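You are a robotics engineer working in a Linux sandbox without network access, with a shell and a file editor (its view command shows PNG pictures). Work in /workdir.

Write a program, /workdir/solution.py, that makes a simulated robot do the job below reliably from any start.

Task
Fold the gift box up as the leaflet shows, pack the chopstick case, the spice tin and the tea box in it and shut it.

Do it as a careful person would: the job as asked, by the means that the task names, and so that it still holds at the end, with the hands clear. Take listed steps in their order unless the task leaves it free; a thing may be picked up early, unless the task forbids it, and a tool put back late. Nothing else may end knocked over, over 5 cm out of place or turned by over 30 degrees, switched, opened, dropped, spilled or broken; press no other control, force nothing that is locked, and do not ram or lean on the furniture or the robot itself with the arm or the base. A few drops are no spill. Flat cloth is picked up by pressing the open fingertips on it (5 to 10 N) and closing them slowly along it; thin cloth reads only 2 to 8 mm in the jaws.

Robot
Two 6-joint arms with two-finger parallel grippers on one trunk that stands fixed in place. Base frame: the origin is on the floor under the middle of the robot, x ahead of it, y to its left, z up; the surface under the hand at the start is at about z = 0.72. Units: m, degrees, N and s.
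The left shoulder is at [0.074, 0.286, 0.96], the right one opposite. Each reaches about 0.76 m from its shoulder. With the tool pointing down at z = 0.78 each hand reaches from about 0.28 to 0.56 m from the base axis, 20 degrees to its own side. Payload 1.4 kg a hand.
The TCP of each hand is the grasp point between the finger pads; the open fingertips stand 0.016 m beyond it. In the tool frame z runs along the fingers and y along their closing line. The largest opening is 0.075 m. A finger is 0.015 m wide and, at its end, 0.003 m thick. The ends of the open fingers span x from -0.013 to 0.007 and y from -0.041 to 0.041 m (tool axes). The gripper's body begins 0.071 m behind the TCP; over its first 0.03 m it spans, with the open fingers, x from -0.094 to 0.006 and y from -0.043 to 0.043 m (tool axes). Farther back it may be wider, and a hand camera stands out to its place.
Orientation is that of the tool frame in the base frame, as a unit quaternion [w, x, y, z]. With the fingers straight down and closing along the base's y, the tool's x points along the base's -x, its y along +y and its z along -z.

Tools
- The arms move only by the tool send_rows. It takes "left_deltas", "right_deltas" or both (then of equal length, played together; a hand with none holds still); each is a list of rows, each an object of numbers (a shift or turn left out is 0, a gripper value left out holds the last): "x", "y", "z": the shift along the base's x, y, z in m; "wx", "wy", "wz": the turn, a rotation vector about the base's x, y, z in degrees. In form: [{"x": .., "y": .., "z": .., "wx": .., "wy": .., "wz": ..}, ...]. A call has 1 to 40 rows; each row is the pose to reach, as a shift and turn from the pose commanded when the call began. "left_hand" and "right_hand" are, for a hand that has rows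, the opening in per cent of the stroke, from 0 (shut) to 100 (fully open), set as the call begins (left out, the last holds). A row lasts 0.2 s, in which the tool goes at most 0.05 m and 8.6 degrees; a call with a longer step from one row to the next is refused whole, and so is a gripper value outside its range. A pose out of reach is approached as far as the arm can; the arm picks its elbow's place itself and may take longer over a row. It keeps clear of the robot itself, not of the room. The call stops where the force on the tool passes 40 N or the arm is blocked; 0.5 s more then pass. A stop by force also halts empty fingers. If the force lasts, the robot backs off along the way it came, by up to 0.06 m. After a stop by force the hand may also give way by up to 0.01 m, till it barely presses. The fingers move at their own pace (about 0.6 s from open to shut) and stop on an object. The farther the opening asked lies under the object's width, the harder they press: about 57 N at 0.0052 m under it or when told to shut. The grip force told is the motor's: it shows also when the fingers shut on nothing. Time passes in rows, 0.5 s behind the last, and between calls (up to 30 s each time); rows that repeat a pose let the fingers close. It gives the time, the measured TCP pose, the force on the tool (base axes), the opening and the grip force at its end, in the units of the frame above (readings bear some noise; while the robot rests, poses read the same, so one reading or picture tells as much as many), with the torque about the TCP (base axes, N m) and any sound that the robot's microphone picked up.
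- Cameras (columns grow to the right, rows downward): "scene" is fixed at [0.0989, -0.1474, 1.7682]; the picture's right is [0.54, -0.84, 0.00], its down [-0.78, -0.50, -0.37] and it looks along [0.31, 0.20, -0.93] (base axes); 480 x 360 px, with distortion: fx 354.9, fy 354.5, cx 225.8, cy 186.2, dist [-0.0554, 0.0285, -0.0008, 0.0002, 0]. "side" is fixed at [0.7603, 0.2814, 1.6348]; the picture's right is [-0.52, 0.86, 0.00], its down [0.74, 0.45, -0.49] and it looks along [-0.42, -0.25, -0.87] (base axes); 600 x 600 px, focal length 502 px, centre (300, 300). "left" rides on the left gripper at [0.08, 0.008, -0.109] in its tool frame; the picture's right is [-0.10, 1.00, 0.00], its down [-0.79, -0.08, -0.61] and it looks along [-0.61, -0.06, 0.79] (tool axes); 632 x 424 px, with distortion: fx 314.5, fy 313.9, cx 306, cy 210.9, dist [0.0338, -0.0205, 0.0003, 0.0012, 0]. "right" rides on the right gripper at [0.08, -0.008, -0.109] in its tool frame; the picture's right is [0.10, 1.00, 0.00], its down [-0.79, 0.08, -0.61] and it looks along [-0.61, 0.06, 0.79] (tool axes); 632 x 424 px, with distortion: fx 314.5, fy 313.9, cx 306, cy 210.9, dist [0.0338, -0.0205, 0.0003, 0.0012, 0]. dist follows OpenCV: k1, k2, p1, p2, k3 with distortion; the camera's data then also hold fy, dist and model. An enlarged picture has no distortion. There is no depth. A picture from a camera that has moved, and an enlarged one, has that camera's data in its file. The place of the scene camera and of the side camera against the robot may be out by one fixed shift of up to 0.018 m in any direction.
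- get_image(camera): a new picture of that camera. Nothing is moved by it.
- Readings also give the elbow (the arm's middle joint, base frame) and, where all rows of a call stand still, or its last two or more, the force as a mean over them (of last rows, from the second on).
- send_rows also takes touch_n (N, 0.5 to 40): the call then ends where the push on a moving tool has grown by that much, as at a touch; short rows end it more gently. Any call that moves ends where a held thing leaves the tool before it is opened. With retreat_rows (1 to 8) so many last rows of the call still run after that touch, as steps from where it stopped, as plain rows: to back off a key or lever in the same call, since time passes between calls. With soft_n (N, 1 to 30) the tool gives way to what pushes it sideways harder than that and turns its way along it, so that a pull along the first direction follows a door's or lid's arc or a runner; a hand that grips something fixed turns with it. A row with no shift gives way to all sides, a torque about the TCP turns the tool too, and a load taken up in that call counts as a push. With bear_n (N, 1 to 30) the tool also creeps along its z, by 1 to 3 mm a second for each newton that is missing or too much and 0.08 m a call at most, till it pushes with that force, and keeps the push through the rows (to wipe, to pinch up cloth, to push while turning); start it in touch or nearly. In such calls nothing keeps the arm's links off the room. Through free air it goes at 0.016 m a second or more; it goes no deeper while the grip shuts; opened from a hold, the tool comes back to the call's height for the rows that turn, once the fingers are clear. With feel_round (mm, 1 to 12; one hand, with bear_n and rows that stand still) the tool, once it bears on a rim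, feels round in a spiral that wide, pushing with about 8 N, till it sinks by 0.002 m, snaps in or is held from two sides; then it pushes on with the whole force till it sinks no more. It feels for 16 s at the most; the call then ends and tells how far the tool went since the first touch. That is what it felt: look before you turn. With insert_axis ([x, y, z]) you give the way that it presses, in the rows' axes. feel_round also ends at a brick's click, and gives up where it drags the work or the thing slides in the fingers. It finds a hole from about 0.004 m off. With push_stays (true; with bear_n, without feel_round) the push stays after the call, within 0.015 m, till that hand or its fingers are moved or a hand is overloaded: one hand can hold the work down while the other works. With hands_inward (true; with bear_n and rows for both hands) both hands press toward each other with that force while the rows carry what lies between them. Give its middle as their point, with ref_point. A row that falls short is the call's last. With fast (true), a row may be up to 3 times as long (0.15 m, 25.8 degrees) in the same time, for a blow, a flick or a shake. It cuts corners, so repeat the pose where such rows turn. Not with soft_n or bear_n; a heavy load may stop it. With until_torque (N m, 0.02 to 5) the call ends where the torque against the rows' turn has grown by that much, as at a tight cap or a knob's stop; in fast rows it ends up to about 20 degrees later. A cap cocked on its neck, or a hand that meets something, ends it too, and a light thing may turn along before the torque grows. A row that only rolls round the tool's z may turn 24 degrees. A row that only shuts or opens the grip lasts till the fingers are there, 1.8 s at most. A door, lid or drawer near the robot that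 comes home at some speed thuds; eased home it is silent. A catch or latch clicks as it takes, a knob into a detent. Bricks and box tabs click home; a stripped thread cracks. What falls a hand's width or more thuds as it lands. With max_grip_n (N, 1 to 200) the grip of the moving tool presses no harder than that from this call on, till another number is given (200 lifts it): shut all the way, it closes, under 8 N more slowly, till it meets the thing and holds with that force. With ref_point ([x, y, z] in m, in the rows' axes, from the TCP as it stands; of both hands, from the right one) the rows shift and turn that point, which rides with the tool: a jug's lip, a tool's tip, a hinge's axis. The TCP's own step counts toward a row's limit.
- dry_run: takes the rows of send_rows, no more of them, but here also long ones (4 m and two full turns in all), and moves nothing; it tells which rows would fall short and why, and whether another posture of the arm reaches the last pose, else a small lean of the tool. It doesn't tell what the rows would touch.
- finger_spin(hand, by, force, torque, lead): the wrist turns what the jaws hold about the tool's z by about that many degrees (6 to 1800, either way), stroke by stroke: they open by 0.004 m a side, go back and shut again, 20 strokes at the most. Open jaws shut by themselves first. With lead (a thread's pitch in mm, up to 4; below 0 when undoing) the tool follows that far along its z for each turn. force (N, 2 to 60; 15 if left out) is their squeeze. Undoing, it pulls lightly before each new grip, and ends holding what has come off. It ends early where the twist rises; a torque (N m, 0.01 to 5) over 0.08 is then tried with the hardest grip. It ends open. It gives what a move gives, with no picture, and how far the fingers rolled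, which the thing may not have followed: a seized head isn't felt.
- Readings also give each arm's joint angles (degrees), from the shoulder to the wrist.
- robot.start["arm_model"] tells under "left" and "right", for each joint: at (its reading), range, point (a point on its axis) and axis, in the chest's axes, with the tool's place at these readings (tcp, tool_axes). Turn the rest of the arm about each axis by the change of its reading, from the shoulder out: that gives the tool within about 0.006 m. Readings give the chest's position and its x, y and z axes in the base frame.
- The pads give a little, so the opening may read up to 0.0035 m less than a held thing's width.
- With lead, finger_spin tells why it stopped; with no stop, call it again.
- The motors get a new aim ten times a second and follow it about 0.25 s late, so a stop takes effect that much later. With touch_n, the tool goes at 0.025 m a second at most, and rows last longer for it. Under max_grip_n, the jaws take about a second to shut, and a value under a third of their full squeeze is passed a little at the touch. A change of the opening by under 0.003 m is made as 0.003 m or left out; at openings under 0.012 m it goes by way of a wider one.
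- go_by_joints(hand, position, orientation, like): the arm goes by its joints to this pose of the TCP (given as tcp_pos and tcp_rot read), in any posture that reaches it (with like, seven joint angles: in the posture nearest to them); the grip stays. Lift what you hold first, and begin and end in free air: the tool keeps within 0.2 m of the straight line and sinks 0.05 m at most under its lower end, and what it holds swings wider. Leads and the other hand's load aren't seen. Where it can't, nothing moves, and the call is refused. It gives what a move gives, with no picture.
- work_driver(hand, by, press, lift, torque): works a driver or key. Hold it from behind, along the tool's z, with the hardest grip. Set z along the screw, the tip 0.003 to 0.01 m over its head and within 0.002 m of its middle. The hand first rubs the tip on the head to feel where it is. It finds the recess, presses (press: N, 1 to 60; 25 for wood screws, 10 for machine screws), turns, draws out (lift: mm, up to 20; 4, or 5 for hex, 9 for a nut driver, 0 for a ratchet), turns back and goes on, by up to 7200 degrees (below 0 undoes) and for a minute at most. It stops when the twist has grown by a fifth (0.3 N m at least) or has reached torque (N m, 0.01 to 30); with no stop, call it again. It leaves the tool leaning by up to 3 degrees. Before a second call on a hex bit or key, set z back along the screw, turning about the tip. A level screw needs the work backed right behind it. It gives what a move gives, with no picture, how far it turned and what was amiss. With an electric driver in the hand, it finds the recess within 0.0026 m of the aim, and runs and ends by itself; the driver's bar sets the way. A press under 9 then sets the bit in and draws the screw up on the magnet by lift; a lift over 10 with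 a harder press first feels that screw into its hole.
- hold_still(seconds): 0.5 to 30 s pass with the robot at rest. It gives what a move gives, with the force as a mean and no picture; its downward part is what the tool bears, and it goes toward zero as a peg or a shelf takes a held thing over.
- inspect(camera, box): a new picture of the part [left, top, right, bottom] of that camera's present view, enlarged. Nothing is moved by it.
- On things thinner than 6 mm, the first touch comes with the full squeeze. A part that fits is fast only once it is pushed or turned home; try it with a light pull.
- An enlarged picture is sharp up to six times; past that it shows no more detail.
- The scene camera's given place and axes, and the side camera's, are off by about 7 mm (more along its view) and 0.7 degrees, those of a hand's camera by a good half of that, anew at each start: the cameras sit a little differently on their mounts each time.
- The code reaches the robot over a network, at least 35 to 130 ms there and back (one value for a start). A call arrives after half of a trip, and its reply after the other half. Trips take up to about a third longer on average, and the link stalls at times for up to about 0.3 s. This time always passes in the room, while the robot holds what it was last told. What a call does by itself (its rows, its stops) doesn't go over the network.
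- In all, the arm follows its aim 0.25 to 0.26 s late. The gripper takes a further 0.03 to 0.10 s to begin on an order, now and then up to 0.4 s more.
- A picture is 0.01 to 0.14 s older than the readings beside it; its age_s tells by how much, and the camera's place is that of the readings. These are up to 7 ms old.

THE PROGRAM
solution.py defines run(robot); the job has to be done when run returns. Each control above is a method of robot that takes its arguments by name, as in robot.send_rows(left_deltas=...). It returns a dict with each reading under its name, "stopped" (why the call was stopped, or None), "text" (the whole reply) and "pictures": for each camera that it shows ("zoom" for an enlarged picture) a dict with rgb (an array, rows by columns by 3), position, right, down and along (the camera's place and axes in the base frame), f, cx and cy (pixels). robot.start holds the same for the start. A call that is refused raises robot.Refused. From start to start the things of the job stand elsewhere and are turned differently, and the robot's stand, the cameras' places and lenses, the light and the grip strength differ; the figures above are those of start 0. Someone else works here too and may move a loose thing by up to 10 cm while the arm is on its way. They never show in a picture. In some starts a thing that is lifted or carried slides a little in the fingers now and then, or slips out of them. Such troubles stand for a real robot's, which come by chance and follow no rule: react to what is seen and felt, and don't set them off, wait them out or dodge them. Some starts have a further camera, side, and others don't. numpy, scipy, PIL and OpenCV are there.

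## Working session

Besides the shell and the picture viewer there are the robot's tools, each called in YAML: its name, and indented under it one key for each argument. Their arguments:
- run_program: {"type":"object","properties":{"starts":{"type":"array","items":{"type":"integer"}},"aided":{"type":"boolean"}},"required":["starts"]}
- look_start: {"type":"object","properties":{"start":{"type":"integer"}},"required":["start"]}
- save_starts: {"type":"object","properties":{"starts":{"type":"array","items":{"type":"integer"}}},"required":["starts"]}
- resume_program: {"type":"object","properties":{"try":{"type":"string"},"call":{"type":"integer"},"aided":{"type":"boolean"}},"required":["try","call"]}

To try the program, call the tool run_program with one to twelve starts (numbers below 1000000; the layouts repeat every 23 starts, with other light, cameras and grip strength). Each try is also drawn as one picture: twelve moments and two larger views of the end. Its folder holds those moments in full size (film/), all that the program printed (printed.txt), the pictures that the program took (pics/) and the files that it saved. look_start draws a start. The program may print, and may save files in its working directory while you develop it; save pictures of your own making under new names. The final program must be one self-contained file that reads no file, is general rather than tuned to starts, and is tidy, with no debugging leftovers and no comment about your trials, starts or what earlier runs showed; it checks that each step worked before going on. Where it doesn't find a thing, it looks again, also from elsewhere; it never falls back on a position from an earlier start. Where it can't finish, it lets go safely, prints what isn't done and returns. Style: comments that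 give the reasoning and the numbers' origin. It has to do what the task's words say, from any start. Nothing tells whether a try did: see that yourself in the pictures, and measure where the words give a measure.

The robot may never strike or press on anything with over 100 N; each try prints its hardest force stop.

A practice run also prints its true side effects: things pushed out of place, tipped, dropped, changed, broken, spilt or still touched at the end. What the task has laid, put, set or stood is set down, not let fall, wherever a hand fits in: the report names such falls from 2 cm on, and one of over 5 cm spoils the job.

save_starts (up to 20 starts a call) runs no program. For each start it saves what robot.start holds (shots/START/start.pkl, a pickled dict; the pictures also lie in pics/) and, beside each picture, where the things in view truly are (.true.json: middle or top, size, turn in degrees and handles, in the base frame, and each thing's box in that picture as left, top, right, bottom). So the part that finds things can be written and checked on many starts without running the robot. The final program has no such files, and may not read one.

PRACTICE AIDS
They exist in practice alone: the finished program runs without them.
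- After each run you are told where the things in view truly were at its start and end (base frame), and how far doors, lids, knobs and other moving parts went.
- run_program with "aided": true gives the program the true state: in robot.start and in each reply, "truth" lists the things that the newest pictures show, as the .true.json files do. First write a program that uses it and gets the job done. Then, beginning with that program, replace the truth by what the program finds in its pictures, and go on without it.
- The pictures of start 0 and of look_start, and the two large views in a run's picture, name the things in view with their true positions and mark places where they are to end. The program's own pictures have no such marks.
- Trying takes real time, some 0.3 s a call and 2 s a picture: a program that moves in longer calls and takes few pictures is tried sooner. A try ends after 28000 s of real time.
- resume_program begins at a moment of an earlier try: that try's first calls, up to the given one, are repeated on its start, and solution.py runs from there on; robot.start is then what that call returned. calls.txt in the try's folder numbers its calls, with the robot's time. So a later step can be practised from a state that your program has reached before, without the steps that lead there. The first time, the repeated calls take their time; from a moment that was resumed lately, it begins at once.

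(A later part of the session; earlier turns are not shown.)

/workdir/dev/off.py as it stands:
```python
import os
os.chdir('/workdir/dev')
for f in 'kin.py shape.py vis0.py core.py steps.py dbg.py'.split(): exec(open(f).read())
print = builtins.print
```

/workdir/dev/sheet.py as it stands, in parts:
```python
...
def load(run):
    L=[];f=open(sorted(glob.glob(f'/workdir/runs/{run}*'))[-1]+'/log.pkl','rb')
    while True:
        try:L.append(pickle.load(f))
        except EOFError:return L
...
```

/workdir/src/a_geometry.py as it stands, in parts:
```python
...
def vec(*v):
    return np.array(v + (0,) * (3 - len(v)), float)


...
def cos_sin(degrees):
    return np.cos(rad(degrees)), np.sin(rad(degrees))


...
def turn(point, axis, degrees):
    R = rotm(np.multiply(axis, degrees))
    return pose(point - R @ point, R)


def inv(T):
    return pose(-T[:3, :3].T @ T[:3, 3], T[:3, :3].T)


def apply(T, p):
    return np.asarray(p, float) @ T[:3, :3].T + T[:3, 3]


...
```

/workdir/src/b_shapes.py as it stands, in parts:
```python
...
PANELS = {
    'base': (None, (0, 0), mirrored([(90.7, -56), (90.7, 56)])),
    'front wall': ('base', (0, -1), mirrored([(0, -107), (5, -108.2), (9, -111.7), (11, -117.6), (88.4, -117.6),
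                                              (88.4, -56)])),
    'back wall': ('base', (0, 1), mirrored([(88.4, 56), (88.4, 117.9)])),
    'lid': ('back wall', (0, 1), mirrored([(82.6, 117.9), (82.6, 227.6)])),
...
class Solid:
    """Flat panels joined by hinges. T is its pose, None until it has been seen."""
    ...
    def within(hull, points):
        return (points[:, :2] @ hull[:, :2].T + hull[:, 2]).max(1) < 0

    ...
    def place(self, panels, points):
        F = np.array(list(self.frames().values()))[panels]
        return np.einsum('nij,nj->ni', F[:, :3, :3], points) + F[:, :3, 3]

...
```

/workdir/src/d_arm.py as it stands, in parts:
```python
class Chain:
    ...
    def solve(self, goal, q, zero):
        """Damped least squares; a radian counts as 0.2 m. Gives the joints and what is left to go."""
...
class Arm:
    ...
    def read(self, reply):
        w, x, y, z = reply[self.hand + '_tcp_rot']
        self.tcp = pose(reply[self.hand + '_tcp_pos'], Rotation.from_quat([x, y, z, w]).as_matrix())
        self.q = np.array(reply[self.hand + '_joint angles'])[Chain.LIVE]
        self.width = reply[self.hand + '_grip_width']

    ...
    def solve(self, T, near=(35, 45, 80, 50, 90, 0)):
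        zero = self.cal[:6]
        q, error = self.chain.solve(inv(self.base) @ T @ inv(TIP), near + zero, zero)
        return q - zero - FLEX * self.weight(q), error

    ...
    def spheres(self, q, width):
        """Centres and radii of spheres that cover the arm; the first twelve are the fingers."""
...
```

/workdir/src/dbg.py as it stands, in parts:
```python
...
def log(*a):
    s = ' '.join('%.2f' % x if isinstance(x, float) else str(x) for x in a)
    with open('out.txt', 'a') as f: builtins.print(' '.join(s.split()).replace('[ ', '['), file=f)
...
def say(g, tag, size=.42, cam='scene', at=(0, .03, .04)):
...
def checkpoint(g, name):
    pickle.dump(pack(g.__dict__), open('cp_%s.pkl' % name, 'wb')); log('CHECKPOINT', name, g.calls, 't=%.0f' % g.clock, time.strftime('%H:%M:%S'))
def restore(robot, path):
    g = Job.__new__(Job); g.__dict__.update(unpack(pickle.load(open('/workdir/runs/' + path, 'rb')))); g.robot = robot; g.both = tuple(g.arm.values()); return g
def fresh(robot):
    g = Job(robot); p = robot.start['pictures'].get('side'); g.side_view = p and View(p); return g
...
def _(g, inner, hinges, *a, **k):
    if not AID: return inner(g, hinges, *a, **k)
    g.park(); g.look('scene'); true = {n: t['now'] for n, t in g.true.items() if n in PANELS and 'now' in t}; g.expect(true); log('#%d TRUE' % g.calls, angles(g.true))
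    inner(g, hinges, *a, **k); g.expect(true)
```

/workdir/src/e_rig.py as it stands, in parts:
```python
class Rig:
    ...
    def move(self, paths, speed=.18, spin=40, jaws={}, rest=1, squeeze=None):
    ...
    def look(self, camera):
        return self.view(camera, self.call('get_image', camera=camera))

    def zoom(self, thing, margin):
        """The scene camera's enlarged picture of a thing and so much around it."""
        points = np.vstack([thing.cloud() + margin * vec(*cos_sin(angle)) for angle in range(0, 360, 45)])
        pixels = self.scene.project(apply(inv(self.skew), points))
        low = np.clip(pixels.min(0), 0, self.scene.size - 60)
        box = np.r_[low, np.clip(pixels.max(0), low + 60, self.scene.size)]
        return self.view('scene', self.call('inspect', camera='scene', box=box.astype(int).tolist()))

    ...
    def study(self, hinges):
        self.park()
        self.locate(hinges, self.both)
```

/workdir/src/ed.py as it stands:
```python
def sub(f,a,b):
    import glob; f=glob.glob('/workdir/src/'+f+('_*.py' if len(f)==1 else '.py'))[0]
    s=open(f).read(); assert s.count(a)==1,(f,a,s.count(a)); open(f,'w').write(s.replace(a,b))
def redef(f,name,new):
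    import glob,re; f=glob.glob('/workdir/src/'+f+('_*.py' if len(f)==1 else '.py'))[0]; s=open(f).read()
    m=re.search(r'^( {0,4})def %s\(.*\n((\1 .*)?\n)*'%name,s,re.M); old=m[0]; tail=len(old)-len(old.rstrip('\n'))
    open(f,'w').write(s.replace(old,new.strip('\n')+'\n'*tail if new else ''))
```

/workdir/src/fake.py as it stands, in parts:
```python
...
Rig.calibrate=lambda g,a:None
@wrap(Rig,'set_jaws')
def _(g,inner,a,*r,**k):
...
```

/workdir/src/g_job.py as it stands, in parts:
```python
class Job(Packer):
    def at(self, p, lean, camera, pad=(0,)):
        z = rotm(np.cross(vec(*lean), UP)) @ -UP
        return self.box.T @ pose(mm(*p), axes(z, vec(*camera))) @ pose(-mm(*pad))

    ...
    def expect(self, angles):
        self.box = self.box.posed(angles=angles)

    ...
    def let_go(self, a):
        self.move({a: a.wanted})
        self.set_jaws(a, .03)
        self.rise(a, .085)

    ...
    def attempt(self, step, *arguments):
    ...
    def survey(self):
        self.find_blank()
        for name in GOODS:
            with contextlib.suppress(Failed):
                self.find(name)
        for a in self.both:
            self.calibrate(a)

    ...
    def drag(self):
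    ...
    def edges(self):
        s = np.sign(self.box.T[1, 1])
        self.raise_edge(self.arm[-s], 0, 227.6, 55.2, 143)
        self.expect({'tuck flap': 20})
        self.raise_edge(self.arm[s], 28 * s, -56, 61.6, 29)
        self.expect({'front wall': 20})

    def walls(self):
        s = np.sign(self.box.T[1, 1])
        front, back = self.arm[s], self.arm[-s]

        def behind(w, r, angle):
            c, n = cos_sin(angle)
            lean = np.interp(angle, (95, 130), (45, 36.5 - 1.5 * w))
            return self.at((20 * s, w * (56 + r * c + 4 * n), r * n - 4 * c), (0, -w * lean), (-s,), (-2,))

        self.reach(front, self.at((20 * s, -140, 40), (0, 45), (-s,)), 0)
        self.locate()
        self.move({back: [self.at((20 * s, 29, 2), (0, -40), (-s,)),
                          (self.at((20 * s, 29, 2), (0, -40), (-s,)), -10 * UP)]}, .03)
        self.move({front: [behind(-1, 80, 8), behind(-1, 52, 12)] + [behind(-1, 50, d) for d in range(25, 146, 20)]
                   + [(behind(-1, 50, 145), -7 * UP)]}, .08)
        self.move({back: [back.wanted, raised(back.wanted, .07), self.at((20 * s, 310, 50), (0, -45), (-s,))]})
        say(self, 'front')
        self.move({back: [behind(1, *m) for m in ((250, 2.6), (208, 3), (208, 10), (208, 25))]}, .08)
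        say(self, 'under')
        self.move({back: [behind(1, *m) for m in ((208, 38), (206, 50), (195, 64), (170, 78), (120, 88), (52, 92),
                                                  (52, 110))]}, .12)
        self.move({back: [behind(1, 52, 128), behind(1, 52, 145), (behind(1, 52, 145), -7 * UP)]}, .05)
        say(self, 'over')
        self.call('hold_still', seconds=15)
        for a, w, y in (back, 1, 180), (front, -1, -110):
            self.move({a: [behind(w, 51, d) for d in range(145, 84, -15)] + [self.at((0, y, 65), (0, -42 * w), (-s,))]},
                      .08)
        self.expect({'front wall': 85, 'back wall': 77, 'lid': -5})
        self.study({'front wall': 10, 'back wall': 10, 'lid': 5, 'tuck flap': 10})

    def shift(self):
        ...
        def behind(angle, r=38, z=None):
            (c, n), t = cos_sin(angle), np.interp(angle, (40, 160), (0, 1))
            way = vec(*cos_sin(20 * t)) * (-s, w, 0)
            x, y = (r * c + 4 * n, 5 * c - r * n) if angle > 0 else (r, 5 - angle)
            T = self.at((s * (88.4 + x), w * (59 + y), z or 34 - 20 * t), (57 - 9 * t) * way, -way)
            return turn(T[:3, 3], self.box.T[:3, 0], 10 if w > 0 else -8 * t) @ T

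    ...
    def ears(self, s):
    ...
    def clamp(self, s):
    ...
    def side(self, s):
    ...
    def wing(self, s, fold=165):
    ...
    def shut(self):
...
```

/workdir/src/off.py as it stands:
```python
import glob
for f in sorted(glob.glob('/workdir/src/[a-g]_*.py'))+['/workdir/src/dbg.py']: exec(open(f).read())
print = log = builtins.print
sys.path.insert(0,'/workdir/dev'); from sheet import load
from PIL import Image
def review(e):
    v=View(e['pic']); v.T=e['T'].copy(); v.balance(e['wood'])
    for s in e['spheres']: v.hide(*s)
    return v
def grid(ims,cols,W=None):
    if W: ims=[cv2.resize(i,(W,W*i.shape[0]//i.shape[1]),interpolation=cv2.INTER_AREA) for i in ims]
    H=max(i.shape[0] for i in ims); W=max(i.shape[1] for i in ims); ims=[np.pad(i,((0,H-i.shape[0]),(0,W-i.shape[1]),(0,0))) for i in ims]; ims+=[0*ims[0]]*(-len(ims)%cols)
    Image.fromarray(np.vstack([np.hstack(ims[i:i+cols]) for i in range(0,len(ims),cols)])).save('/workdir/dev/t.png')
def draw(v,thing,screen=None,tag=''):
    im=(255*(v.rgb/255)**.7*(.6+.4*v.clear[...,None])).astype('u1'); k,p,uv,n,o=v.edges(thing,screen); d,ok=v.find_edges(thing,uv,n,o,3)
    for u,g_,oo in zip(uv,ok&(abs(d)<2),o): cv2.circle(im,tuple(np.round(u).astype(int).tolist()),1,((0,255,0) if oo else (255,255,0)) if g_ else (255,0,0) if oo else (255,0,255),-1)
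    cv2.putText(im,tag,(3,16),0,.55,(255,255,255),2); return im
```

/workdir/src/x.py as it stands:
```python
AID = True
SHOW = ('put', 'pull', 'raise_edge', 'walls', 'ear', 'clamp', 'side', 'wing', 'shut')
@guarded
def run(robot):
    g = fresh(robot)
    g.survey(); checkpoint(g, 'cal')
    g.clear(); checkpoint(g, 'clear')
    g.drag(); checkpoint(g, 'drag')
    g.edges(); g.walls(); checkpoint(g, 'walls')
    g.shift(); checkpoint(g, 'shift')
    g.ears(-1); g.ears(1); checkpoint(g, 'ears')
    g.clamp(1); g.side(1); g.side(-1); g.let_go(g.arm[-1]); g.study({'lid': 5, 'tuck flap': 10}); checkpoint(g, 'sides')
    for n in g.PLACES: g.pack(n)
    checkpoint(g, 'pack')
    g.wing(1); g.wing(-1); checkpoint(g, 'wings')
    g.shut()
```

```bash
cd /workdir; for s in 4 8; do echo == $s; sed -n '/CHECKPOINT cal/,$p' runs/070_start$s/out.txt | grep -v " spot " | cut -c1-170; done
```

```text
== 4
CHECKPOINT cal 45 t=83 08:53:59
width 27.70
#57 taken L [-269 99 30] e[-1 3 2] w28
#59 over L [-301 79 27] e[-1 -2 -2] w28 | | box 332 69 -90
#63 put L [-300 83 2] e[0 1 0] w36 | | box 332 69 -90
width 43.90
#77 taken R [321 -44 29] e[1 2 -1] w44
#79 over R [442 20 27] e[3 -1 -3] w44 | | box 332 69 -90
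#83 put R [440 18 3] e[0 -3 -1] w52 | | box 332 69 -90
width 45.20
#97 taken R [300 139 29] e[2 0 1] w45
#99 over R [441 135 24] e[1 -6 -5] w45 | | box 332 69 -90
#103 put R [440 140 1] e[0 0 -1] w54 | | box 332 69 -90
CHECKPOINT clear 108 t=152 08:55:23
#109 locate 386 0.97 err [-0. -0. -0.]
drag 89.97 0.75 [-80. 140.] [160. -40.]
#112 locate 281 0.97 err [0.1 -0. -0.1]
#115 locate 234 0.93 err [-0.4 -0. 0. ]
drag 34.82 1 [-60. 200.] [80. -100.]
#118 locate 284 0.93 err [-0.6 0. 0.1]
#121 locate 248 0.93 err [-1. 0.2 0.1]
drag 6.58 1 [-20. 260.] [80. -100.]
#124 locate 288 0.94 err [-1. 0.3 0. ]
#127 locate 269 0.90 err [-0.9 0.3 -0.1]
CHECKPOINT drag 127 t=188 08:56:17
#130 locate 275 0.90 err [-1.1 0.3 -0.3]
#135 lifted -1 L [3 267 43] e[-1 0 -3] R [-4 146 -3] e[-3 -2 -5] | tf=50 | box 380 -33 -4
#141 locate 170 0.87 err [-0.4 0.1 -0.2]
#146 lifted 13 L [27 20 -1] e[-1 -4 -3] R [30 -76 45] e[-2 23 -7] | fw=6 | box 380 -37 -4
#151 locate 173 0.86 err [-0.6 -0. -0.2]
#156 lifted 2 L [29 22 -1] e[0 -2 -3] R [30 -98 46] e[-1 1 -6] | fw=57 | box 383 -42 -4
#160 locate 223 0.77 err [-0.6 -0.2 -0. ]
#164 front L [22 314 48] e[2 4 -2] R [18 -21 24] e[1 -3 -8] | fw=146 lfe=-12 rfe=-12 tf=22 | box 383 -41 -4
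#166 under L [18 248 82] e[0 1 -3] R [19 -21 24] e[1 -4 -8] | bw=12 fw=147 lfe=-13 lid=9 rfe=-13 tf=30 | box 383 -42 -4
#169 over L [20 20 31] e[2 4 -2] R [18 -20 24] e[1 -3 -8] | bw=139 fw=147 lfe=-14 lid=-18 rfe=-14 rlw=-4 tf=17 | box 383 -42 -4
#175 TRUE | box 384 -29 -2
#181 locate 480 0.61 err [3.6 3.6 1.1] fw 89/nan bw 82/nan lid -10/nan tf 17/nan
CHECKPOINT walls 181 t=306 08:59:07
#183 locate 220 0.79 err [0.5 2. 0.5]
#189 shifted right 8 R [-43 16 43] e[0 2 1] w2
#194 TRUE | box 402 -3 -63
#197 locate 585 0.67 err [0.2 -0.9 -0.6] fw 88/nan bw 79/nan lid -9/nan tf 17/nan
#199 locate 277 0.94 err [1. -0.8 -0.1]
#204 shifted left 11 L [-44 -27 42] e[1 3 0] w2
#209 TRUE | box 413 -2 -90
#215 locate 379 0.47 err [0.9 -0.6 -0.2] fw 88/nan bw 78/nan lid -9/nan tf 17/nan
CHECKPOINT shift 215 t=358 09:00:28
#217 locate 230 0.74 err [0.6 -0.8 -0.3]
#220 locate 251 0.76 err [0.6 -0.6 -0.2]
#223 ear L [-54 40 13] e[0 -2 -1] R [32 -5 -1] e[3 -5 -5] w56 | bw=70 fw=85 lbe=156 | box 413 -2 -90
#227 ear L [-53 -37 15] e[1 4 0] R [32 -5 -1] e[3 -5 -5] w56 | bw=70 fw=79 lfe=158 | box 413 -2 -90
#232 TRUE | box 413 -2 -90
#238 locate 520 0.62 err [0.9 -1.2 -0.3] fw 83/nan bw 70/nan lid -10/nan lfe 91/nan lbe 91/nan
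#240 locate 205 0.76 err [-0.3 -1.1 -0.2]
#243 locate 229 0.79 err [0.1 -1. -0.1]
#246 ear L [-33 1 3] e[-4 0 -1] w56 R [55 41 14] e[1 0 0] | bw=71 fw=79 rbe=155 | box 413 -2 -90
#250 ear L [-33 0 3] e[-4 0 -1] w56 R [56 -38 13] e[2 4 -1] | bw=71 fw=80 rfe=155 | box 413 -3 -90
#255 TRUE | box 413 -3 -90
#258 locate 521 0.61 err [0.5 -0.6 -0.4] fw 82/nan bw 71/nan lid -10/nan rfe 87/nan rbe 85/nan
CHECKPOINT ears 258 t=458 09:02:40
#260 locate 259 0.86 err [0.7 -0.6 -0.4]
#271 clamped L [-88 10 7] e[0 0 -1] R [164 105 101] e[4 0 1] | bw=87 lid=-8 | box 413 -4 -90
#273 locate 247 0.86 err [0.2 -1.8 0.4]
#279 under L [-90 12 6] e[-2 -1 -2] w1 R [193 -3 51] e[3 0 -2] | riw=8 row=22 rwt=9 | box 415 -4 -89
#281 up L [-91 12 6] e[-3 -1 -2] w1 R [92 -1 88] e[2 2 0] | riw=4 rwt=4 | box 415 -4 -89
#286 open L [-90 12 6] e[-2 -1 -2] w1 R [79 -6 72] e[-8 -3 -2] w42 | riw=9 row=84 rwt=77 | box 415 -4 -89
#289 in L [-90 12 6] e[-2 -1 -2] w1 R [75 -4 37] e[-4 0 -2] w36 | riw=57 rwt=80 | box 415 -4 -89
#293 shut L [-90 13 6] e[-3 0 -2] w2 R [87 11 14] e[-2 2 2] w6 | riw=110 rwt=70 | box 417 -4 -88 tilt 1
#299 pry R [86 11 6] e[-6 -1 -3] w9 | lfe=84 lid=-8 riw=103 rwt=77 | box 419 0 -88
#301 pry R [87 11 5] e[-7 -1 -4] w12 | lfe=84 lid=-8 riw=96 rwt=85 | box 420 0 -88
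!302 heard: click, click
#303 pry R [88 12 5] e[-7 0 -4] w15 | lfe=84 lid=-8 | box 420 0 -88
#306 locate 177 0.67 err [-0.4 -3.4 -1.3]
#312 under L [-193 -1 52] e[-3 2 -1] R [89 7 5] e[1 -1 -3] w6 | lfe=84 liw=8 low=23 lwt=9 | box 418 -6 -89
#314 up L [-91 -1 87] e[-1 1 -2] R [89 8 5] e[1 -1 -3] w6 | liw=4 lwt=4 | box 418 -6 -89
#319 open L [-77 -5 73] e[10 -2 -2] w42 R [88 8 5] e[0 -1 -2] w6 | liw=9 low=84 lwt=75 | box 418 -6 -89
#322 in L [-75 -3 37] e[4 0 -2] w36 R [89 8 5] e[1 -1 -3] w6 | liw=51 lwt=86 | box 418 -6 -89
#326 shut L [-86 15 15] e[3 5 3] w6 R [90 8 5] e[2 0 -3] w6 | liw=105 lwt=75 | box 421 -7 -90 tilt 1
#332 pry L [-89 19 13] e[4 6 4] w9 | liw=99 lwt=82 lid=-8 | box 423 -11 -91
!333 heard: click, click
#334 pry L [-90 19 13] e[4 6 3] w12 | liw=92 lid=-8 | box 423 -11 -91
#340 TRUE | box 421 -7 -91
#346 locate 218 0.56 err [-0.6 -2.7 -0.1] lid -6/nan tf 16/nan
CHECKPOINT sides 346 t=587 09:07:21
width 43.90
#356 taken R [368 -53 29] e[2 1 1] w44
#357 locate 199 0.85 err [-0.1 -2.8 -0.4]
#359 over R [-29 -2 81] e[2 -2 -2] w44 | lid=-8 | box 421 -7 -91
#363 put R [-30 0 5] e[1 0 1] w52 | | box 421 -6 -91
#366 locate 197 0.84 err [0.4 -3.2 -0.1]
packed [-29.8 1.8 20. ]
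width 45.20
#377 taken R [368 63 28] e[1 2 0] w45
#378 locate 198 0.84 err [0.1 -3.3 -0.4]
#380 over R [35 -4 78] e[4 -4 -5] w45 | lid=-8 | box 421 -6 -91
#384 put R [31 0 5] e[-1 1 2] w54 | | box 421 -6 -91
#387 locate 197 0.84 err [0.5 -3.4 -0. ]
packed [30. 0.1 20. ]
width 27.70
#398 taken L [-376 -8 30] e[0 1 1] w28
#399 locate 198 0.84 err [0. -3.4 -0.4]
#401 over L [-1 6 84] e[1 -3 -2] w28 | lid=-8 | box 421 -6 -91
#405 put L [-3 9 26] e[-1 1 -1] w36 | | box 421 -6 -91
#408 locate 200 0.85 err [0.5 -3.5 -0. ]
packed [-1.2 5.5 37. ]
CHECKPOINT pack 409 t=683 09:09:16
#411 locate 183 0.82 err [-0. -3.5 -0.2]
#418 held L [-52 74 205] e[0 1 0] w2 | lid=-10 tf=17 | box 421 -6 -91
#424 pinch L [-51 75 204] e[1 2 -1] w2 R [50 65 122] e[1 1 -1] w13 | lid=-12 rlw=166 tf=19 | box 420 -6 -91
#432 TRUE | box 419 -6 -91
#438 locate 244 0.53 err [0.1 1.3 0.2] lid -2/nan tf 13/nan rlw 89/nan
#440 locate 223 0.69 err [-0.1 1.2 -0. ]
#446 held R [54 66 200] e[2 2 -6] w2 | lid=-10 rlw=92 tf=17 | box 420 -6 -91
#452 pinch L [-52 61 120] e[-3 1 -3] w11 R [55 67 199] e[3 3 -7] w2 | llw=168 lid=-10 rlw=92 tf=19 | box 416 -7 -91
#460 TRUE | box 415 -6 -91
#463 locate 211 0.62 err [-0.2 1.8 0.1] lid -3/nan tf 13/nan llw 96/nan
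CHECKPOINT wings 463 t=778 09:12:05
#465 locate 72 0.67 err [-0.3 1.8 0.1]
#467 shut R [-1 44 215] e[1 1 0] w56 | llw=93 lid=-3 rlw=92 tf=67 | box 415 -6 -91
#469 shut R [-1 26 144] e[1 -3 -3] w56 | llw=93 lid=10 rlw=92 tf=118 | box 415 -6 -91
#471 shut R [0 18 140] e[1 2 -2] w46 | llw=93 lid=9 rlw=92 tf=122 | box 415 -6 -91
#473 shut R [0 -19 108] e[1 -1 3] w36 | llw=93 lid=44 rlw=92 tf=129 | box 411 -6 -91
#475 shut R [-4 -22 96] e[-2 8 8] w37 | llw=93 lid=62 rlw=92 tf=121 | box 419 -3 -92
#477 shut R [0 -39 63] e[2 0 -3] w48 | llw=93 lid=91 rlw=92 tf=88 | box 413 -8 -95
#481 TRUE | box 413 -8 -95
#487 locate 150 0.60 err [0. -4.4 0. ] lid 90/nan
== 8
CHECKPOINT cal 45 t=83 08:54:00
width 43.50
#57 taken R [298 -163 30] e[2 3 2] w44
#59 over R [398 -222 23] e[-2 -5 -5] w44 | | box 478 76 -72
#63 put R [403 -219 4] e[3 -2 1] w52 | | box 478 76 -72
#74 pulled R [396 -13 58] e[1 0 0] | | box 478 76 -72
CHECKPOINT clear 78 t=129 08:54:53
#79 locate 390 0.97 err [-0. -0. 0.]
drag 72.80 0.75 [-80. 100.] [120. -80.]
#82 locate 231 0.99 err [0. 0.2 0.2]
#85 locate 292 0.90 err [0. 0.2 -0. ]
drag 23.49 1 [0. 160.] [40. -100.]
#88 locate 270 0.91 err [-0.2 0.4 -0.1]
#91 locate 284 0.90 err [-0.4 0.1 0. ]
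drag 8.38 1 [20. 260.] [20. -100.]
#94 locate 292 0.89 err [-0.3 -0. 0. ]
#97 locate 303 0.94 err [0. 0.4 0.1]
CHECKPOINT drag 97 t=166 08:55:42
#100 locate 267 0.93 err [0.2 0.4 0.1]
#105 lifted -3 L [2 269 43] e[-2 3 -4] R [-1 151 -1] e[-1 3 -3] | tf=48 | box 423 -26 -3
#111 locate 210 0.86 err [-0.5 1.1 -0.3]
#116 lifted 18 L [26 22 -2] e[-2 -2 -4] R [30 -73 44] e[-2 26 -8] | fw=5 | box 424 -30 -3
#121 locate 196 0.86 err [-0.6 0.9 -0.3]
#126 lifted 1 L [26 23 -2] e[-2 -1 -4] R [31 -97 48] e[-1 1 -4] | fw=56 | box 424 -33 -3
#130 locate 286 0.90 err [-0.3 1.1 -0.3]
#134 front L [20 316 49] e[0 6 -1] R [21 -21 25] e[3 -4 -7] | fw=149 lfe=-18 rfe=-18 tf=20 | box 424 -34 -3
#136 under L [17 248 79] e[-1 2 -6] R [21 -21 25] e[3 -4 -7] | bw=11 fw=149 lfe=-19 lid=9 rfe=-19 tf=27 | box 424 -35 -3
#139 over L [20 29 61] e[2 13 28] R [24 -28 23] e[6 -10 -10] | bw=71 fw=152 lfe=-27 lid=102 rfe=-27 tf=-82 | box 427 -42 -5
#145 TRUE tf=-50 | box 417 -20 3
#151 locate 405 0.54 err [-0.2 1.6 -0.7] fw 94/nan bw 75/nan lid -5/nan tf -50/-50
CHECKPOINT walls 151 t=283 08:58:28
#156 locate 245 0.45 err [-0.6 4.4 0.5]
#162 shifted right 9 R [-57 21 43] e[1 0 1] w2
#167 TRUE | box 420 -8 -71
#173 locate 361 0.54 err [-0.2 0.6 -0.4] fw 94/nan bw 77/nan lid -4/nan tf -50/nan
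#178 locate 284 0.59 err [-0.1 -0. 0.2]
#184 shifted right 11 R [-1 -60 43] e[0 1 1] w2
#189 TRUE lfe=-22 | box 420 0 -90
#195 locate 420 0.61 err [0.5 -0.7 0.4] fw 95/nan bw 85/nan lid -3/nan tf -49/nan
CHECKPOINT shift 195 t=338 08:59:53
#197 locate 116 0.69 err [0.5 -0.4 0.1]
#200 locate 133 0.64 err [0.3 -0.3 -0. ]
#203 ear L [-51 44 16] e[3 3 2] R [32 -2 3] e[3 -2 -1] w55 | bw=30 fw=87 lfe=-22 lid=71 rfe=-21 | box 420 0 -90
#207 ear L [-53 -38 14] e[1 3 0] R [32 -1 3] e[3 -1 -1] w55 | bw=30 fw=84 lfe=158 lid=71 rfe=-21 | box 420 0 -90
#212 TRUE | box 420 0 -90
#218 locate 387 0.53 err [0.2 -0.8 0.3] fw 87/nan bw 85/nan lid -3/nan lfe 83/nan lbe 85/nan
#220 locate 147 0.62 err [0.2 -0.3 0.1]
#226 locate 196 0.41 err [-0. -0.5 0.1]
#229 ear L [-31 -3 1] e[-2 -3 -3] w56 R [55 45 18] e[1 4 4] | bw=30 fw=83 lid=71 | box 420 -1 -90
#233 ear L [-31 -2 1] e[-2 -2 -3] w56 R [53 -37 14] e[-1 4 0] | bw=30 fw=86 lid=71 rfe=157 | box 420 -1 -90
#238 TRUE | box 420 -1 -90
#244 locate 418 0.51 err [-0.5 0.2 0.2] fw 88/nan bw 85/nan lid -3/nan rfe 90/nan rbe 85/nan
CHECKPOINT ears 244 t=442 09:02:20
#249 locate 411 0.54 err [-0.5 0.3 0.1]
#260 clamped L [-90 10 7] e[-1 0 1] R [163 107 103] e[3 2 2] | bw=34 lid=74 | box 421 -1 -90
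#265 locate 411 0.54 err [-1.5 -2.5 -0.1]
[('run', 1386), ('side', 1177), ('<lambda>', 1304), ('_', 1327), ('locate', 759)] Failed('the box is not to be seen where and as it should be')
```

```bash
cd /workdir
cp -r src src_070; python3 dev/sheet.py 070_start8 4 400 134-146
```

```text
(no output)
```

View /workdir/dev/t.png

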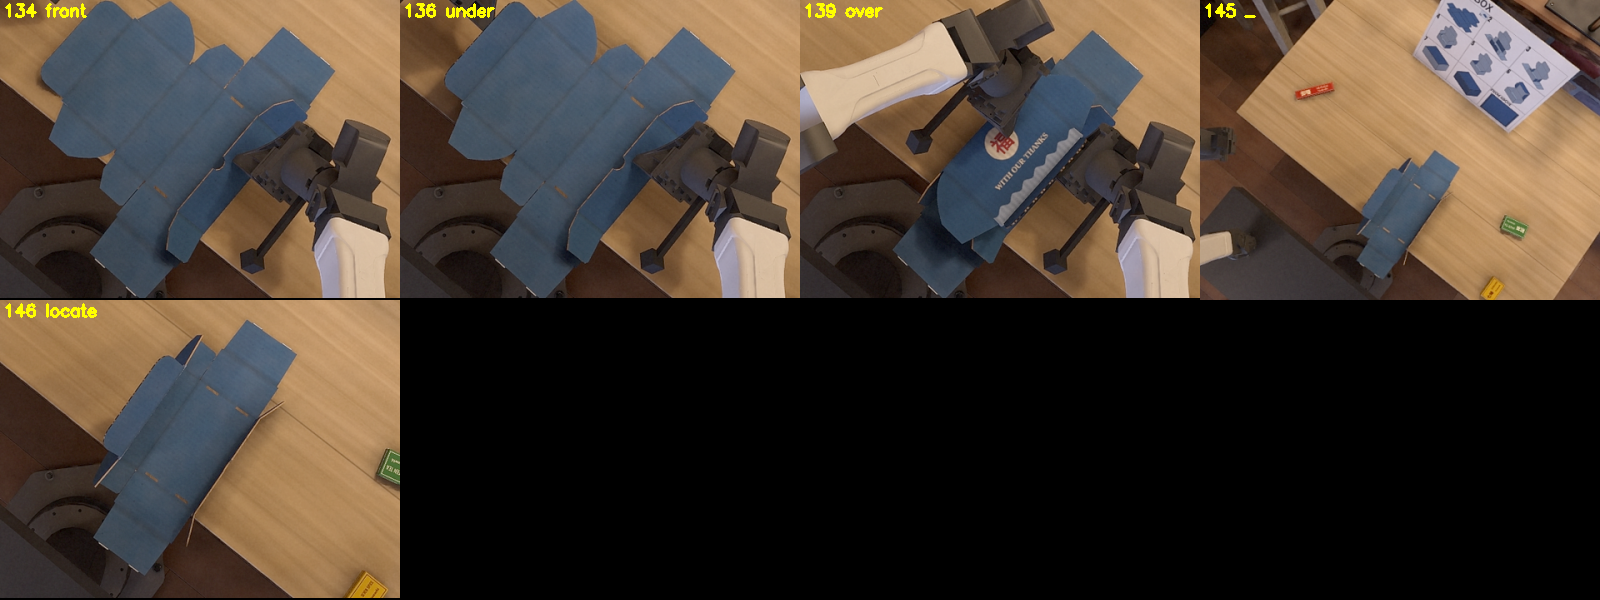

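```bash
cd /workdir/src && python3 - <<'EOF'
from ed import *
sub('g',"""        self.move({back: [behind(1, *m) for m in ((208, 38), (206, 50), (195, 64), (170, 78), (120, 88), (52, 92),
                                                  (52, 110))]}, .12)
""","""        for d in 32, 40, 55, 70, 85, 100, 118:
            self.move({back: behind(1, 208, d)}, .12)
            say(self, 'arc')
        self.move({back: [behind(1, 208, d) for d in range(118, 45, -14)] + [behind(1, 130, 28), behind(1, 75, 35)]})
        say(self, 'low')
        self.move({back: [behind(1, 50, d) for d in (60, 75, 92, 110)]}, .08)
        say(self, 'up')
""")
sub('dbg',"isinstance(x, float)","isinstance(x, (float, np.floating))")
sub('dbg',"g.look('scene'); true","g.zoom(g.box, .04); true")
sub('fake',"'set_jaws'","'grip'")
EOF
cat > mk <<'EOF'
#!/usr/bin/env python3
# mk [RUN_startN/cp_name] [last step] : writes x.py and builds.  env SHOW=a,b AID=1
import sys,os
S=[('cal','g.survey()'),('clear','g.attempt(g.clear)'),('drag','g.drag()'),('edges','g.edges()'),('walls','g.walls()'),('shift','g.shift()'),('ears','g.ears(-1); g.ears(1)'),
('sides',"g.clamp(1); g.side(1); g.side(-1); g.let_go(g.arm[-1]); g.study({'lid': 5, 'tuck flap': 10})"),('pack','[g.attempt(g.pack, n) for n in g.PLACES]'),('wings','g.wing(1); g.wing(-1)'),('shut','g.shut()')]
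a=sys.argv[1:]; N=[n for n,_ in S]; cp=a.pop(0).split('/') if a and '/' in a[0] else None
L=['AID = %s'%os.environ.get('AID',0),'SHOW = %r'%os.environ.get('SHOW','').split(','),'@guarded','def run(robot):',"    g = restore(robot, '%s/cp_%s.pkl')"%tuple(cp) if cp else '    g = fresh(robot)']
L+=["    %s; checkpoint(g, '%s')"%(c,n) for n,c in S[N.index(cp[1])+1 if cp else 0:N.index(a[0])+1 if a else None]]
open('/workdir/src/x.py','w').write('\n'.join(L)+'\n'); os.system('/workdir/src/b')
EOF
cat > l <<'EOF'
#!/bin/bash
# l [grep -v pattern] : log of the newest run
cd /workdir/runs; n=$(ls | tail -1 | cut -c1-3); for d in ${n}_start${S:-*}; do echo == $d; sed -n "/${FROM:-.}/,/${TO:-zzzz}/p" $d/out.txt | grep -Ev " spot |^sight|^width${1:+|$1}" | cut -c1-170; done
EOF
chmod +x mk l; AID=1 SHOW=walls,ear,clamp,side,wing,shut ./mk 070_start8/drag
```

```text
(no output)
```

resume_program:
  try: "070_start8"
  call: 97
  aided: true

```text
start 8: the program ran to its end; ended at 538 s after 199 calls; force stops 0; side effects: gift box right front ear is still touched; picture: runs/071_start8/film.png
truly, at the start (base frame, m): gift box middle [0.478, 0.076, 0.721], turned -72.0 degrees; chopstick case middle [0.542, 0.48, 0.728], turned -37.0 degrees; gift box inside top [0.482, 0.078, 0.722], turned -72.0 degrees; spice tin middle [0.408, -0.256, 0.729], turned -64.0 degrees; tea box middle [0.666, -0.179, 0.729], turned 104.0 degrees; gift box right front ear middle [0.431, -0.057, 0.721], turned to -0.0 degrees (shut 90.0, open 0.0); gift box front wall middle [0.395, 0.05, 0.721], turned to 0.0 degrees (shut 90.0, open 0.0); gift box right outer wall middle [0.515, -0.04, 0.721], turned to -0.0 degrees (shut 90.0, open 0.0); gift box right wall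 top middle [0.525, -0.072, 0.721], turned to 0.0 degrees (shut 90.0, open 0.0); gift box right inner wall middle [0.535, -0.103, 0.721], turned to 0.0 degrees (shut 90.0, open 0.0); gift box left front ear middle [0.363, 0.159, 0.721], turned to -0.0 degrees (shut 90.0, open 0.0); gift box left wall top middle [0.431, 0.225, 0.721], turned to 0.0 degrees (shut 90.0, open 0.0); gift box left inner wall middle [0.421, 0.256, 0.721], turned to 0.0 degrees (shut 90.0, open 0.0); gift box left outer wall middle [0.441, 0.193, 0.721], turned to -0.0 degrees (shut 90.0, open 0.0); gift box right back ear middle [0.594, -0.006, 0.721], turned to 0.0 degrees (shut 90.0, open 0.0); gift box back wall middle [0.561, 0.103, 0.721], turned to -0.0 degrees (shut 90.0, open 0.0)
truly, at the end (base frame, m): gift box middle [0.416, 0.001, 0.721], turned -88.0 degrees; chopstick case middle [0.542, 0.48, 0.728], turned -37.0 degrees; gift box inside top [0.42, 0.001, 0.722], turned -88.0 degrees; spice tin middle [0.39, -0.371, 0.729], turned 0.0 degrees; tea box middle [0.591, -0.311, 0.729], turned 103.0 degrees; gift box right outer wall middle [0.42, -0.121, 0.721], turned to -0.0 degrees (shut 90.0, open 0.0); gift box right front ear middle [0.377, -0.107, 0.752], turned to 40.5 degrees (shut 90.0, open 0.0); gift box right back ear middle [0.47, -0.106, 0.753], turned to 36.2 degrees (shut 90.0, open 0.0); gift box right wall top middle [0.421, -0.154, 0.721], turned to 0.2 degrees (shut 90.0, open 0.0); gift box right inner wall middle [0.422, -0.187, 0.721], turned to -0.0 degrees (shut 90.0, open 0.0); gift box front wall middle [0.358, -0.001, 0.752], turned to 85.6 degrees (shut 90.0, open 0.0); gift box back wall middle [0.481, 0.003, 0.751], turned to 73.6 degrees (shut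 90.0, open 0.0); gift box right lid wing middle [0.508, -0.102, 0.835], turned to 1.4 degrees (shut 90.0, open 0.0); gift box lid middle [0.505, 0.004, 0.833], turned to 0.2 degrees (shut 90.0, open 0.0); gift box left front ear middle [0.374, 0.103, 0.752], turned to 51.9 degrees (shut 90.0, open 0.0); gift box left back ear middle [0.463, 0.111, 0.753], turned to 35.9 degrees (shut 90.0, open 0.0)
truly, parts that move: gift box right front ear turns from 90 (shut) to 0 (open) degrees: -0 at the start, -30.8 to 119.5 on the way, 40.5 at the end; gift box front wall turns from 90 (shut) to 0 (open) degrees: 0 at the start, 0 to 153.7 on the way, 85.6 at the end; gift box right outer wall turns from 90 (shut) to 0 (open) degrees: -0 at the start, -0 to 0.5 on the way, -0 at the end; gift box right wall top turns from 90 (shut) to 0 (open) degrees: 0 at the start, 0 to 0.2 on the way, 0.2 at the end; gift box right inner wall turns from 90 (shut) to 0 (open) degrees: 0 at the start, 0 to 0 on the way, -0 at the end; gift box left front ear turns from 90 (shut) to 0 (open) degrees: -0 at the start, -30.9 to 120.8 on the way, 51.9 at the end; gift box left wall top turns from 90 (shut) to 0 (open) degrees: 0 at the start, 0 to 0 on the way, 0 at the end; gift box left inner wall turns from 90 (shut) to 0 (open) degrees: 0 at the start, 0 to 0 on the way, -0 at the end
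```

```bash
cd /workdir; src/l 'locate.*\]$'
```

```text
== 071_start8
#104 lifted 16 L [-3 245 35] e[-7 -22 -11] R [0 149 0] e[0 1 -2]
#113 lifted -1 L [1 265 43] e[-2 -2 -4] R [-1 149 0] e[-1 1 -2]
#123 lifted 18 L [26 21 -2] e[-2 -3 -4] R [30 -70 44] e[-2 28 -8]
#132 lifted -2 L [26 23 -2] e[-1 -1 -4] R [31 -100 49] e[-1 -2 -3]
CHECKPOINT edges 134 t=243 09:18:50
#140 front L [23 317 51] e[3 7 1] R [24 -19 26] e[6 -1 -6] | fw=149 lfe=-17 rfe=-17 tf=24 | box 422 -33 -4
#142 under L [19 248 80] e[1 2 -4] R [24 -19 26] e[6 -2 -6] | bw=11 fw=149 lfe=-18 lid=9 rfe=-18 tf=30 | box 422 -33 -4
#144 arc L [19 236 102] e[2 2 -4] R [24 -19 26] e[6 -2 -6] | bw=16 fw=149 lfe=-18 lid=12 rfe=-18 tf=30 | box 422 -33 -4
#146 arc L [19 221 127] e[1 3 -3] R [24 -19 26] e[6 -2 -6] | bw=23 fw=149 lfe=-19 lid=12 rfe=-19 tf=30 | box 422 -33 -4
#148 arc L [19 182 166] e[1 3 -2] R [24 -19 26] e[6 -2 -6] | bw=38 fw=149 lfe=-19 lid=12 rfe=-19 tf=33 | box 422 -33 -4
#150 arc L [19 133 191] e[1 2 -3] R [24 -18 26] e[6 -1 -6] | bw=53 fw=149 lfe=-19 lid=12 rfe=-19 tf=34 | box 422 -33 -4
#152 arc L [17 79 206] e[-1 1 -1] R [24 -18 26] e[6 -1 -6] | bw=69 fw=149 lfe=-20 lid=12 rfe=-20 tf=34 | box 422 -33 -4
#154 arc L [18 24 207] e[0 0 1] R [24 -18 26] e[6 -1 -6] | bw=85 fw=150 lfe=-20 lid=11 rfe=-20 tf=33 | box 422 -33 -4
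#156 arc L [16 -40 188] e[-2 -2 2] R [24 -18 26] e[6 -1 -6] | bw=104 fw=150 lfe=-20 lid=10 rfe=-20 tf=33 | box 422 -33 -4
#158 low L [14 128 49] e[-4 8 9] R [25 -22 24] e[7 -4 -8] | bw=49 fw=152 lfe=-24 rfe=-24 tf=26 | box 422 -36 -5
#160 up L [18 44 48] e[1 2 -1] R [25 -26 23] e[7 -8 -9] | bw=95 fw=153 lfe=-28 rfe=-28 | box 423 -41 -7
#162 over L [20 22 28] e[2 6 -5] R [25 -25 23] e[7 -8 -9] | bw=132 fw=153 lfe=-29 lid=-10 rfe=-29 rlw=-5 tf=22 | box 423 -41 -7
#168 TRUE | box 426 -18 -15
#171 locate 486 0.67 err [-0.2 1.1 0.2] fw 92/nan bw 75/nan lid -2/nan tf 20/nan
CHECKPOINT walls 171 t=308 09:20:35
#178 shifted right 8 R [-65 -2 42] e[3 2 0] w2
#183 TRUE | box 422 -6 -67
#186 locate 460 0.65 err [0.1 -0.3 -0.2] fw 91/nan bw 74/nan lid -1/nan tf 20/nan
#194 shifted right 11 R [-6 -61 44] e[-1 0 2] w2
#199 TRUE lfe=-14 | box 419 0 -90
#205 locate 477 0.56 err [-0.2 0.4 0.2] fw 86/nan bw 72/nan lid -0/nan tf 21/nan
CHECKPOINT shift 205 t=358 09:21:51
#213 ear L [-53 42 17] e[1 1 3] R [32 -4 4] e[3 -3 0] w55 | bw=73 fw=86 lbe=38 lfe=-14 rfe=-14 | box 420 0 -90
!216 the left forearm leant on something, up to 6 N
#217 ear L [-54 -16 23] e[0 26 9] R [31 -3 4] e[3 -3 0] w55 | bw=70 fw=81 lbe=36 lfe=121 rfe=-14 | box 420 0 -90
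!218 the left forearm leant on something, up to 6 N
#222 TRUE lfe=52 | box 420 0 -90
#225 locate 534 0.71 err [-0.3 -0.4 0.2] fw 81/nan bw 70/nan lid -1/nan lfe 52/52 lbe 85/nan
#233 ear L [-32 -3 1] e[-3 -3 -3] w56 R [54 44 18] e[0 3 4] | bw=72 fw=79 lbe=36 lfe=52 rbe=40 rfe=-14 | box 420 0 -90
!236 the right forearm leant on something, up to 7 N
#237 ear L [-32 -3 1] e[-3 -3 -3] w56 R [55 -14 25] e[1 27 11] | bw=70 fw=82 lbe=36 lfe=52 rbe=36 rfe=120 | box 420 0 -90
!238 the right forearm leant on something, up to 6 N
#242 TRUE lfe=52 | box 420 0 -90
#245 locate 523 0.63 err [0.3 0.4 0.1] fw 76/nan bw 69/nan lid -1/nan rfe 84/nan rbe 101/nan
CHECKPOINT ears 245 t=458 09:24:04
#258 clamped L [-89 11 9] e[0 1 2] R [162 107 101] e[2 2 1] | bw=74 lbe=36 lfe=52 rbe=36 | box 417 0 -89
#269 under L [-89 10 3] e[0 -4 -4] R [192 -4 54] e[1 -1 1] | bw=74 lbe=36 lfe=50 rfe=50 | box 417 1 -88
#271 up L [-88 11 3] e[1 -3 -3] R [90 -1 90] e[0 2 2] | bw=74 lbe=36 lfe=50 rbe=36 rfe=50 | box 417 1 -88
#276 open L [-89 11 3] e[0 -4 -3] R [82 -13 67] e[-5 -10 -8] w42 | bw=74 lbe=36 lfe=50 rbe=36 rfe=50 | box 417 1 -88
#279 in L [-88 11 3] e[0 -4 -3] R [80 -8 35] e[0 -5 -4] w36 | bw=74 lbe=36 lfe=48 rbe=36 rfe=48 | box 417 1 -88
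#283 shut L [-88 11 3] e[0 -4 -3] R [88 8 11] e[-1 -2 -1] | lbe=36 lfe=50 rbe=36 rfe=48 | box 417 1 -88
#289 pry R [101 3 5] e[8 -9 -4] | bw=74 fw=87 lbe=36 lfe=52 rbe=36 rfe=42 | box 416 0 -88
#291 pry R [100 3 5] e[7 -9 -4] | bw=74 fw=87 lbe=36 lfe=52 rbe=36 rfe=46 | box 416 0 -88
#293 pry R [100 3 5] e[5 -9 -5] | bw=74 fw=87 lbe=36 lfe=52 rbe=36 rfe=50 | box 416 0 -88
#295 pry R [100 4 5] e[3 -8 -5] | bw=74 fw=87 lbe=36 lfe=52 rbe=36 rfe=50 | box 416 0 -88
[('run', 1389), ('side', 1215)] Failed('the tabs have not clicked')
```

```bash
cd /workdir; python3 - <<'EOF'
exec(open('/workdir/src/off.py').read())
ims=[]
for run,ns in (('071_start8',(213,217,237)),('070_start4',(223,227,250))):
    ims+=[(255*(e['pic']['rgb']/255)**.6).astype('u1') for e in load(run) if e['n'] in ns]
grid(ims,3)
EOF
```

```text
(no output)
```

View /workdir/dev/t.png

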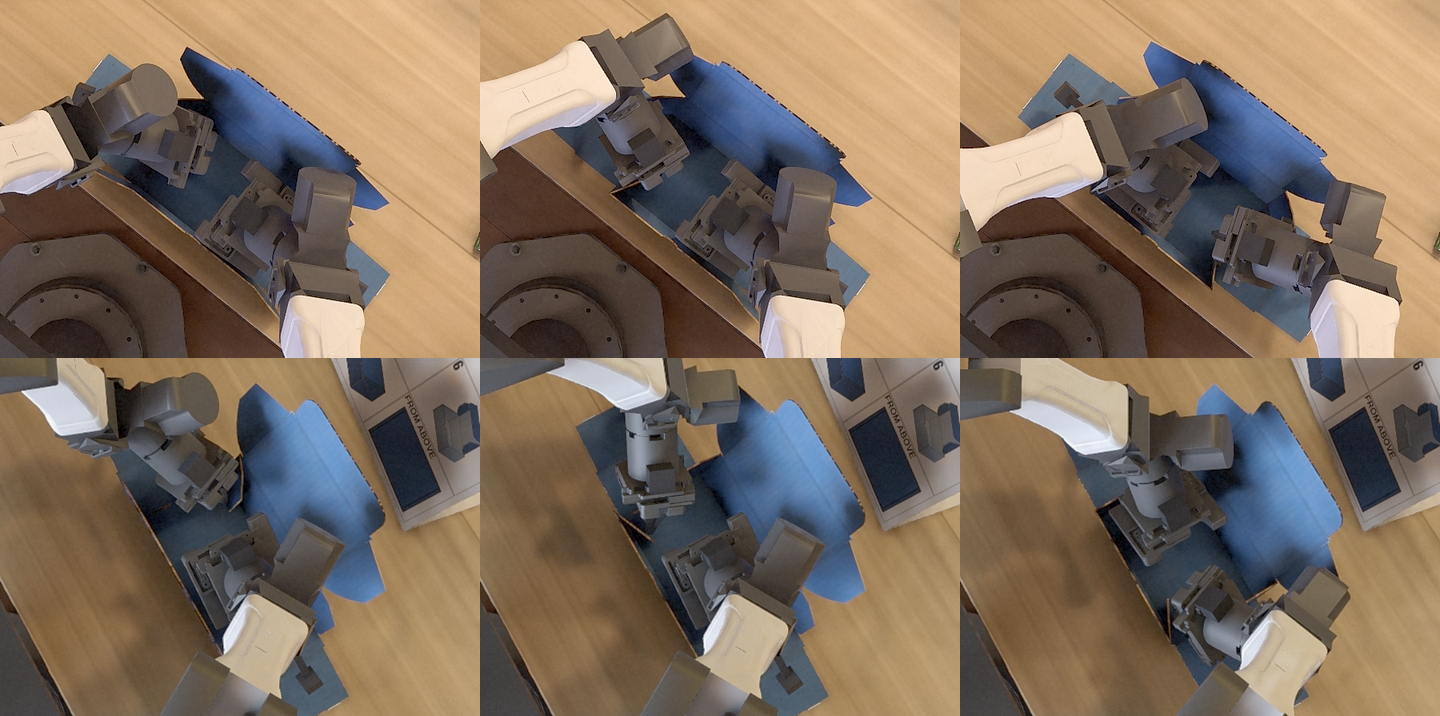

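```bash
cd /workdir
cat >> src/off.py <<'EOF'
def near(g,a,T,w=0,panels=('lid','tuck flap','left lid wing','right lid wing'),first=0):
    q,e=a.solve(T); P,r=a.spheres(q,w); P,r=P[first:],r[first:]; k,p=g.box.skin; names=list(PANELS); ok=np.isin(k,[names.index(n) for n in panels])&np.array([Solid.within(g.box.hulls[i]-(0,0,.002),x[None])[0] for i,x in zip(k,p)])
    d,j=cKDTree(g.box.place(k[ok],p[ok])).query(P); i=(d-r).argmin(); return round((d-r)[i]*1e3) if e<3e-3 else -99,i+first
EOF
cat > src/t3.py <<'EOF'
exec(open('/workdir/src/off.py').read())
g=restore(None,'071_start8/cp_shift.pkl'); s=1; a=g.arm[s]
for bw,lid in ((72,-10),(72,0),(85,0)):
  g.expect({'back wall':bw,'lid':lid})
  for w in 1,-1:
    def behind(angle, r=38, z=None):
            (c, n), t = cos_sin(angle), np.interp(angle, (40, 160), (0, 1))
            way = vec(*cos_sin(20 * t)) * (-s, w, 0)
            x, y = (r * c + 4 * n, 5 * c - r * n) if angle > 0 else (r, 5 - angle)
            T = g.at((s * (88.4 + x), w * (59 + y), z or 34 - 20 * t), (57 - 9 * t) * way, -way)
            return turn(T[:3, 3], g.box.T[:3, 0], 10 if w > 0 else -8 * t) @ T
    print(bw,lid,w,' '.join('%d:%d(%d)'%(d,*near(g,a,behind(d))) for d in (-35,*range(0,161,20))))
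  print('holder',near(g,a,g.at((32,0,2),(-35,),(1,),(4,)),.056),near(g,a,g.at((32,0,75),(-35,),(1,),(4,)),.056))
P,r=a.spheres(a.solve(behind(160))[0],0); print((apply(inv(g.box.T),P[[16,17,18,19,20,24,25,26,27,28]])*1e3).round().tolist())
EOF
python3 src/t3.py
```

```text
72 -10 1 -35:-4(6) 0:20(2) 20:28(2) 40:34(2) 60:41(2) 80:44(2) 100:43(2) 120:40(2) 140:35(2) 160:26(12)
72 -10 -1 -35:129(24) 0:107(24) 20:99(24) 40:90(24) 60:65(24) 80:41(24) 100:19(24) 120:1(24) 140:-10(24) 160:-21(24)
holder (11, np.int64(24)) (45, np.int64(0))
72 0 1 -35:-3(8) 0:15(6) 20:27(2) 40:33(2) 60:38(14) 80:42(14) 100:43(2) 120:38(12) 140:32(12) 160:24(12)
72 0 -1 -35:118(24) 0:97(24) 20:90(24) 40:81(24) 60:58(24) 80:36(24) 100:15(24) 120:-3(24) 140:-13(24) 160:-28(24)
holder (-17, np.int64(24)) (36, np.int64(24))
85 0 1 -35:2(9) 0:-1(8) 20:4(16) 40:7(16) 60:14(16) 80:17(14) 100:20(14) 120:19(14) 140:13(12) 160:5(16)
85 0 -1 -35:96(24) 0:81(24) 20:74(16) 40:60(16) 60:44(16) 80:31(14) 100:16(25) 120:-1(25) 140:-14(25) 160:-22(25)
holder (-35, np.int64(25)) (0, np.int64(16))
[[60.0, 5.0, 128.0], [77.0, -42.0, 134.0], [109.0, -4.0, 128.0], [138.0, 10.0, 153.0], [198.0, 17.0, 36.0], [117.0, 110.0, 157.0], [128.0, 82.0, 160.0], [139.0, 54.0, 163.0], [145.0, 39.0, 202.0], [150.0, 24.0, 240.0]]
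```

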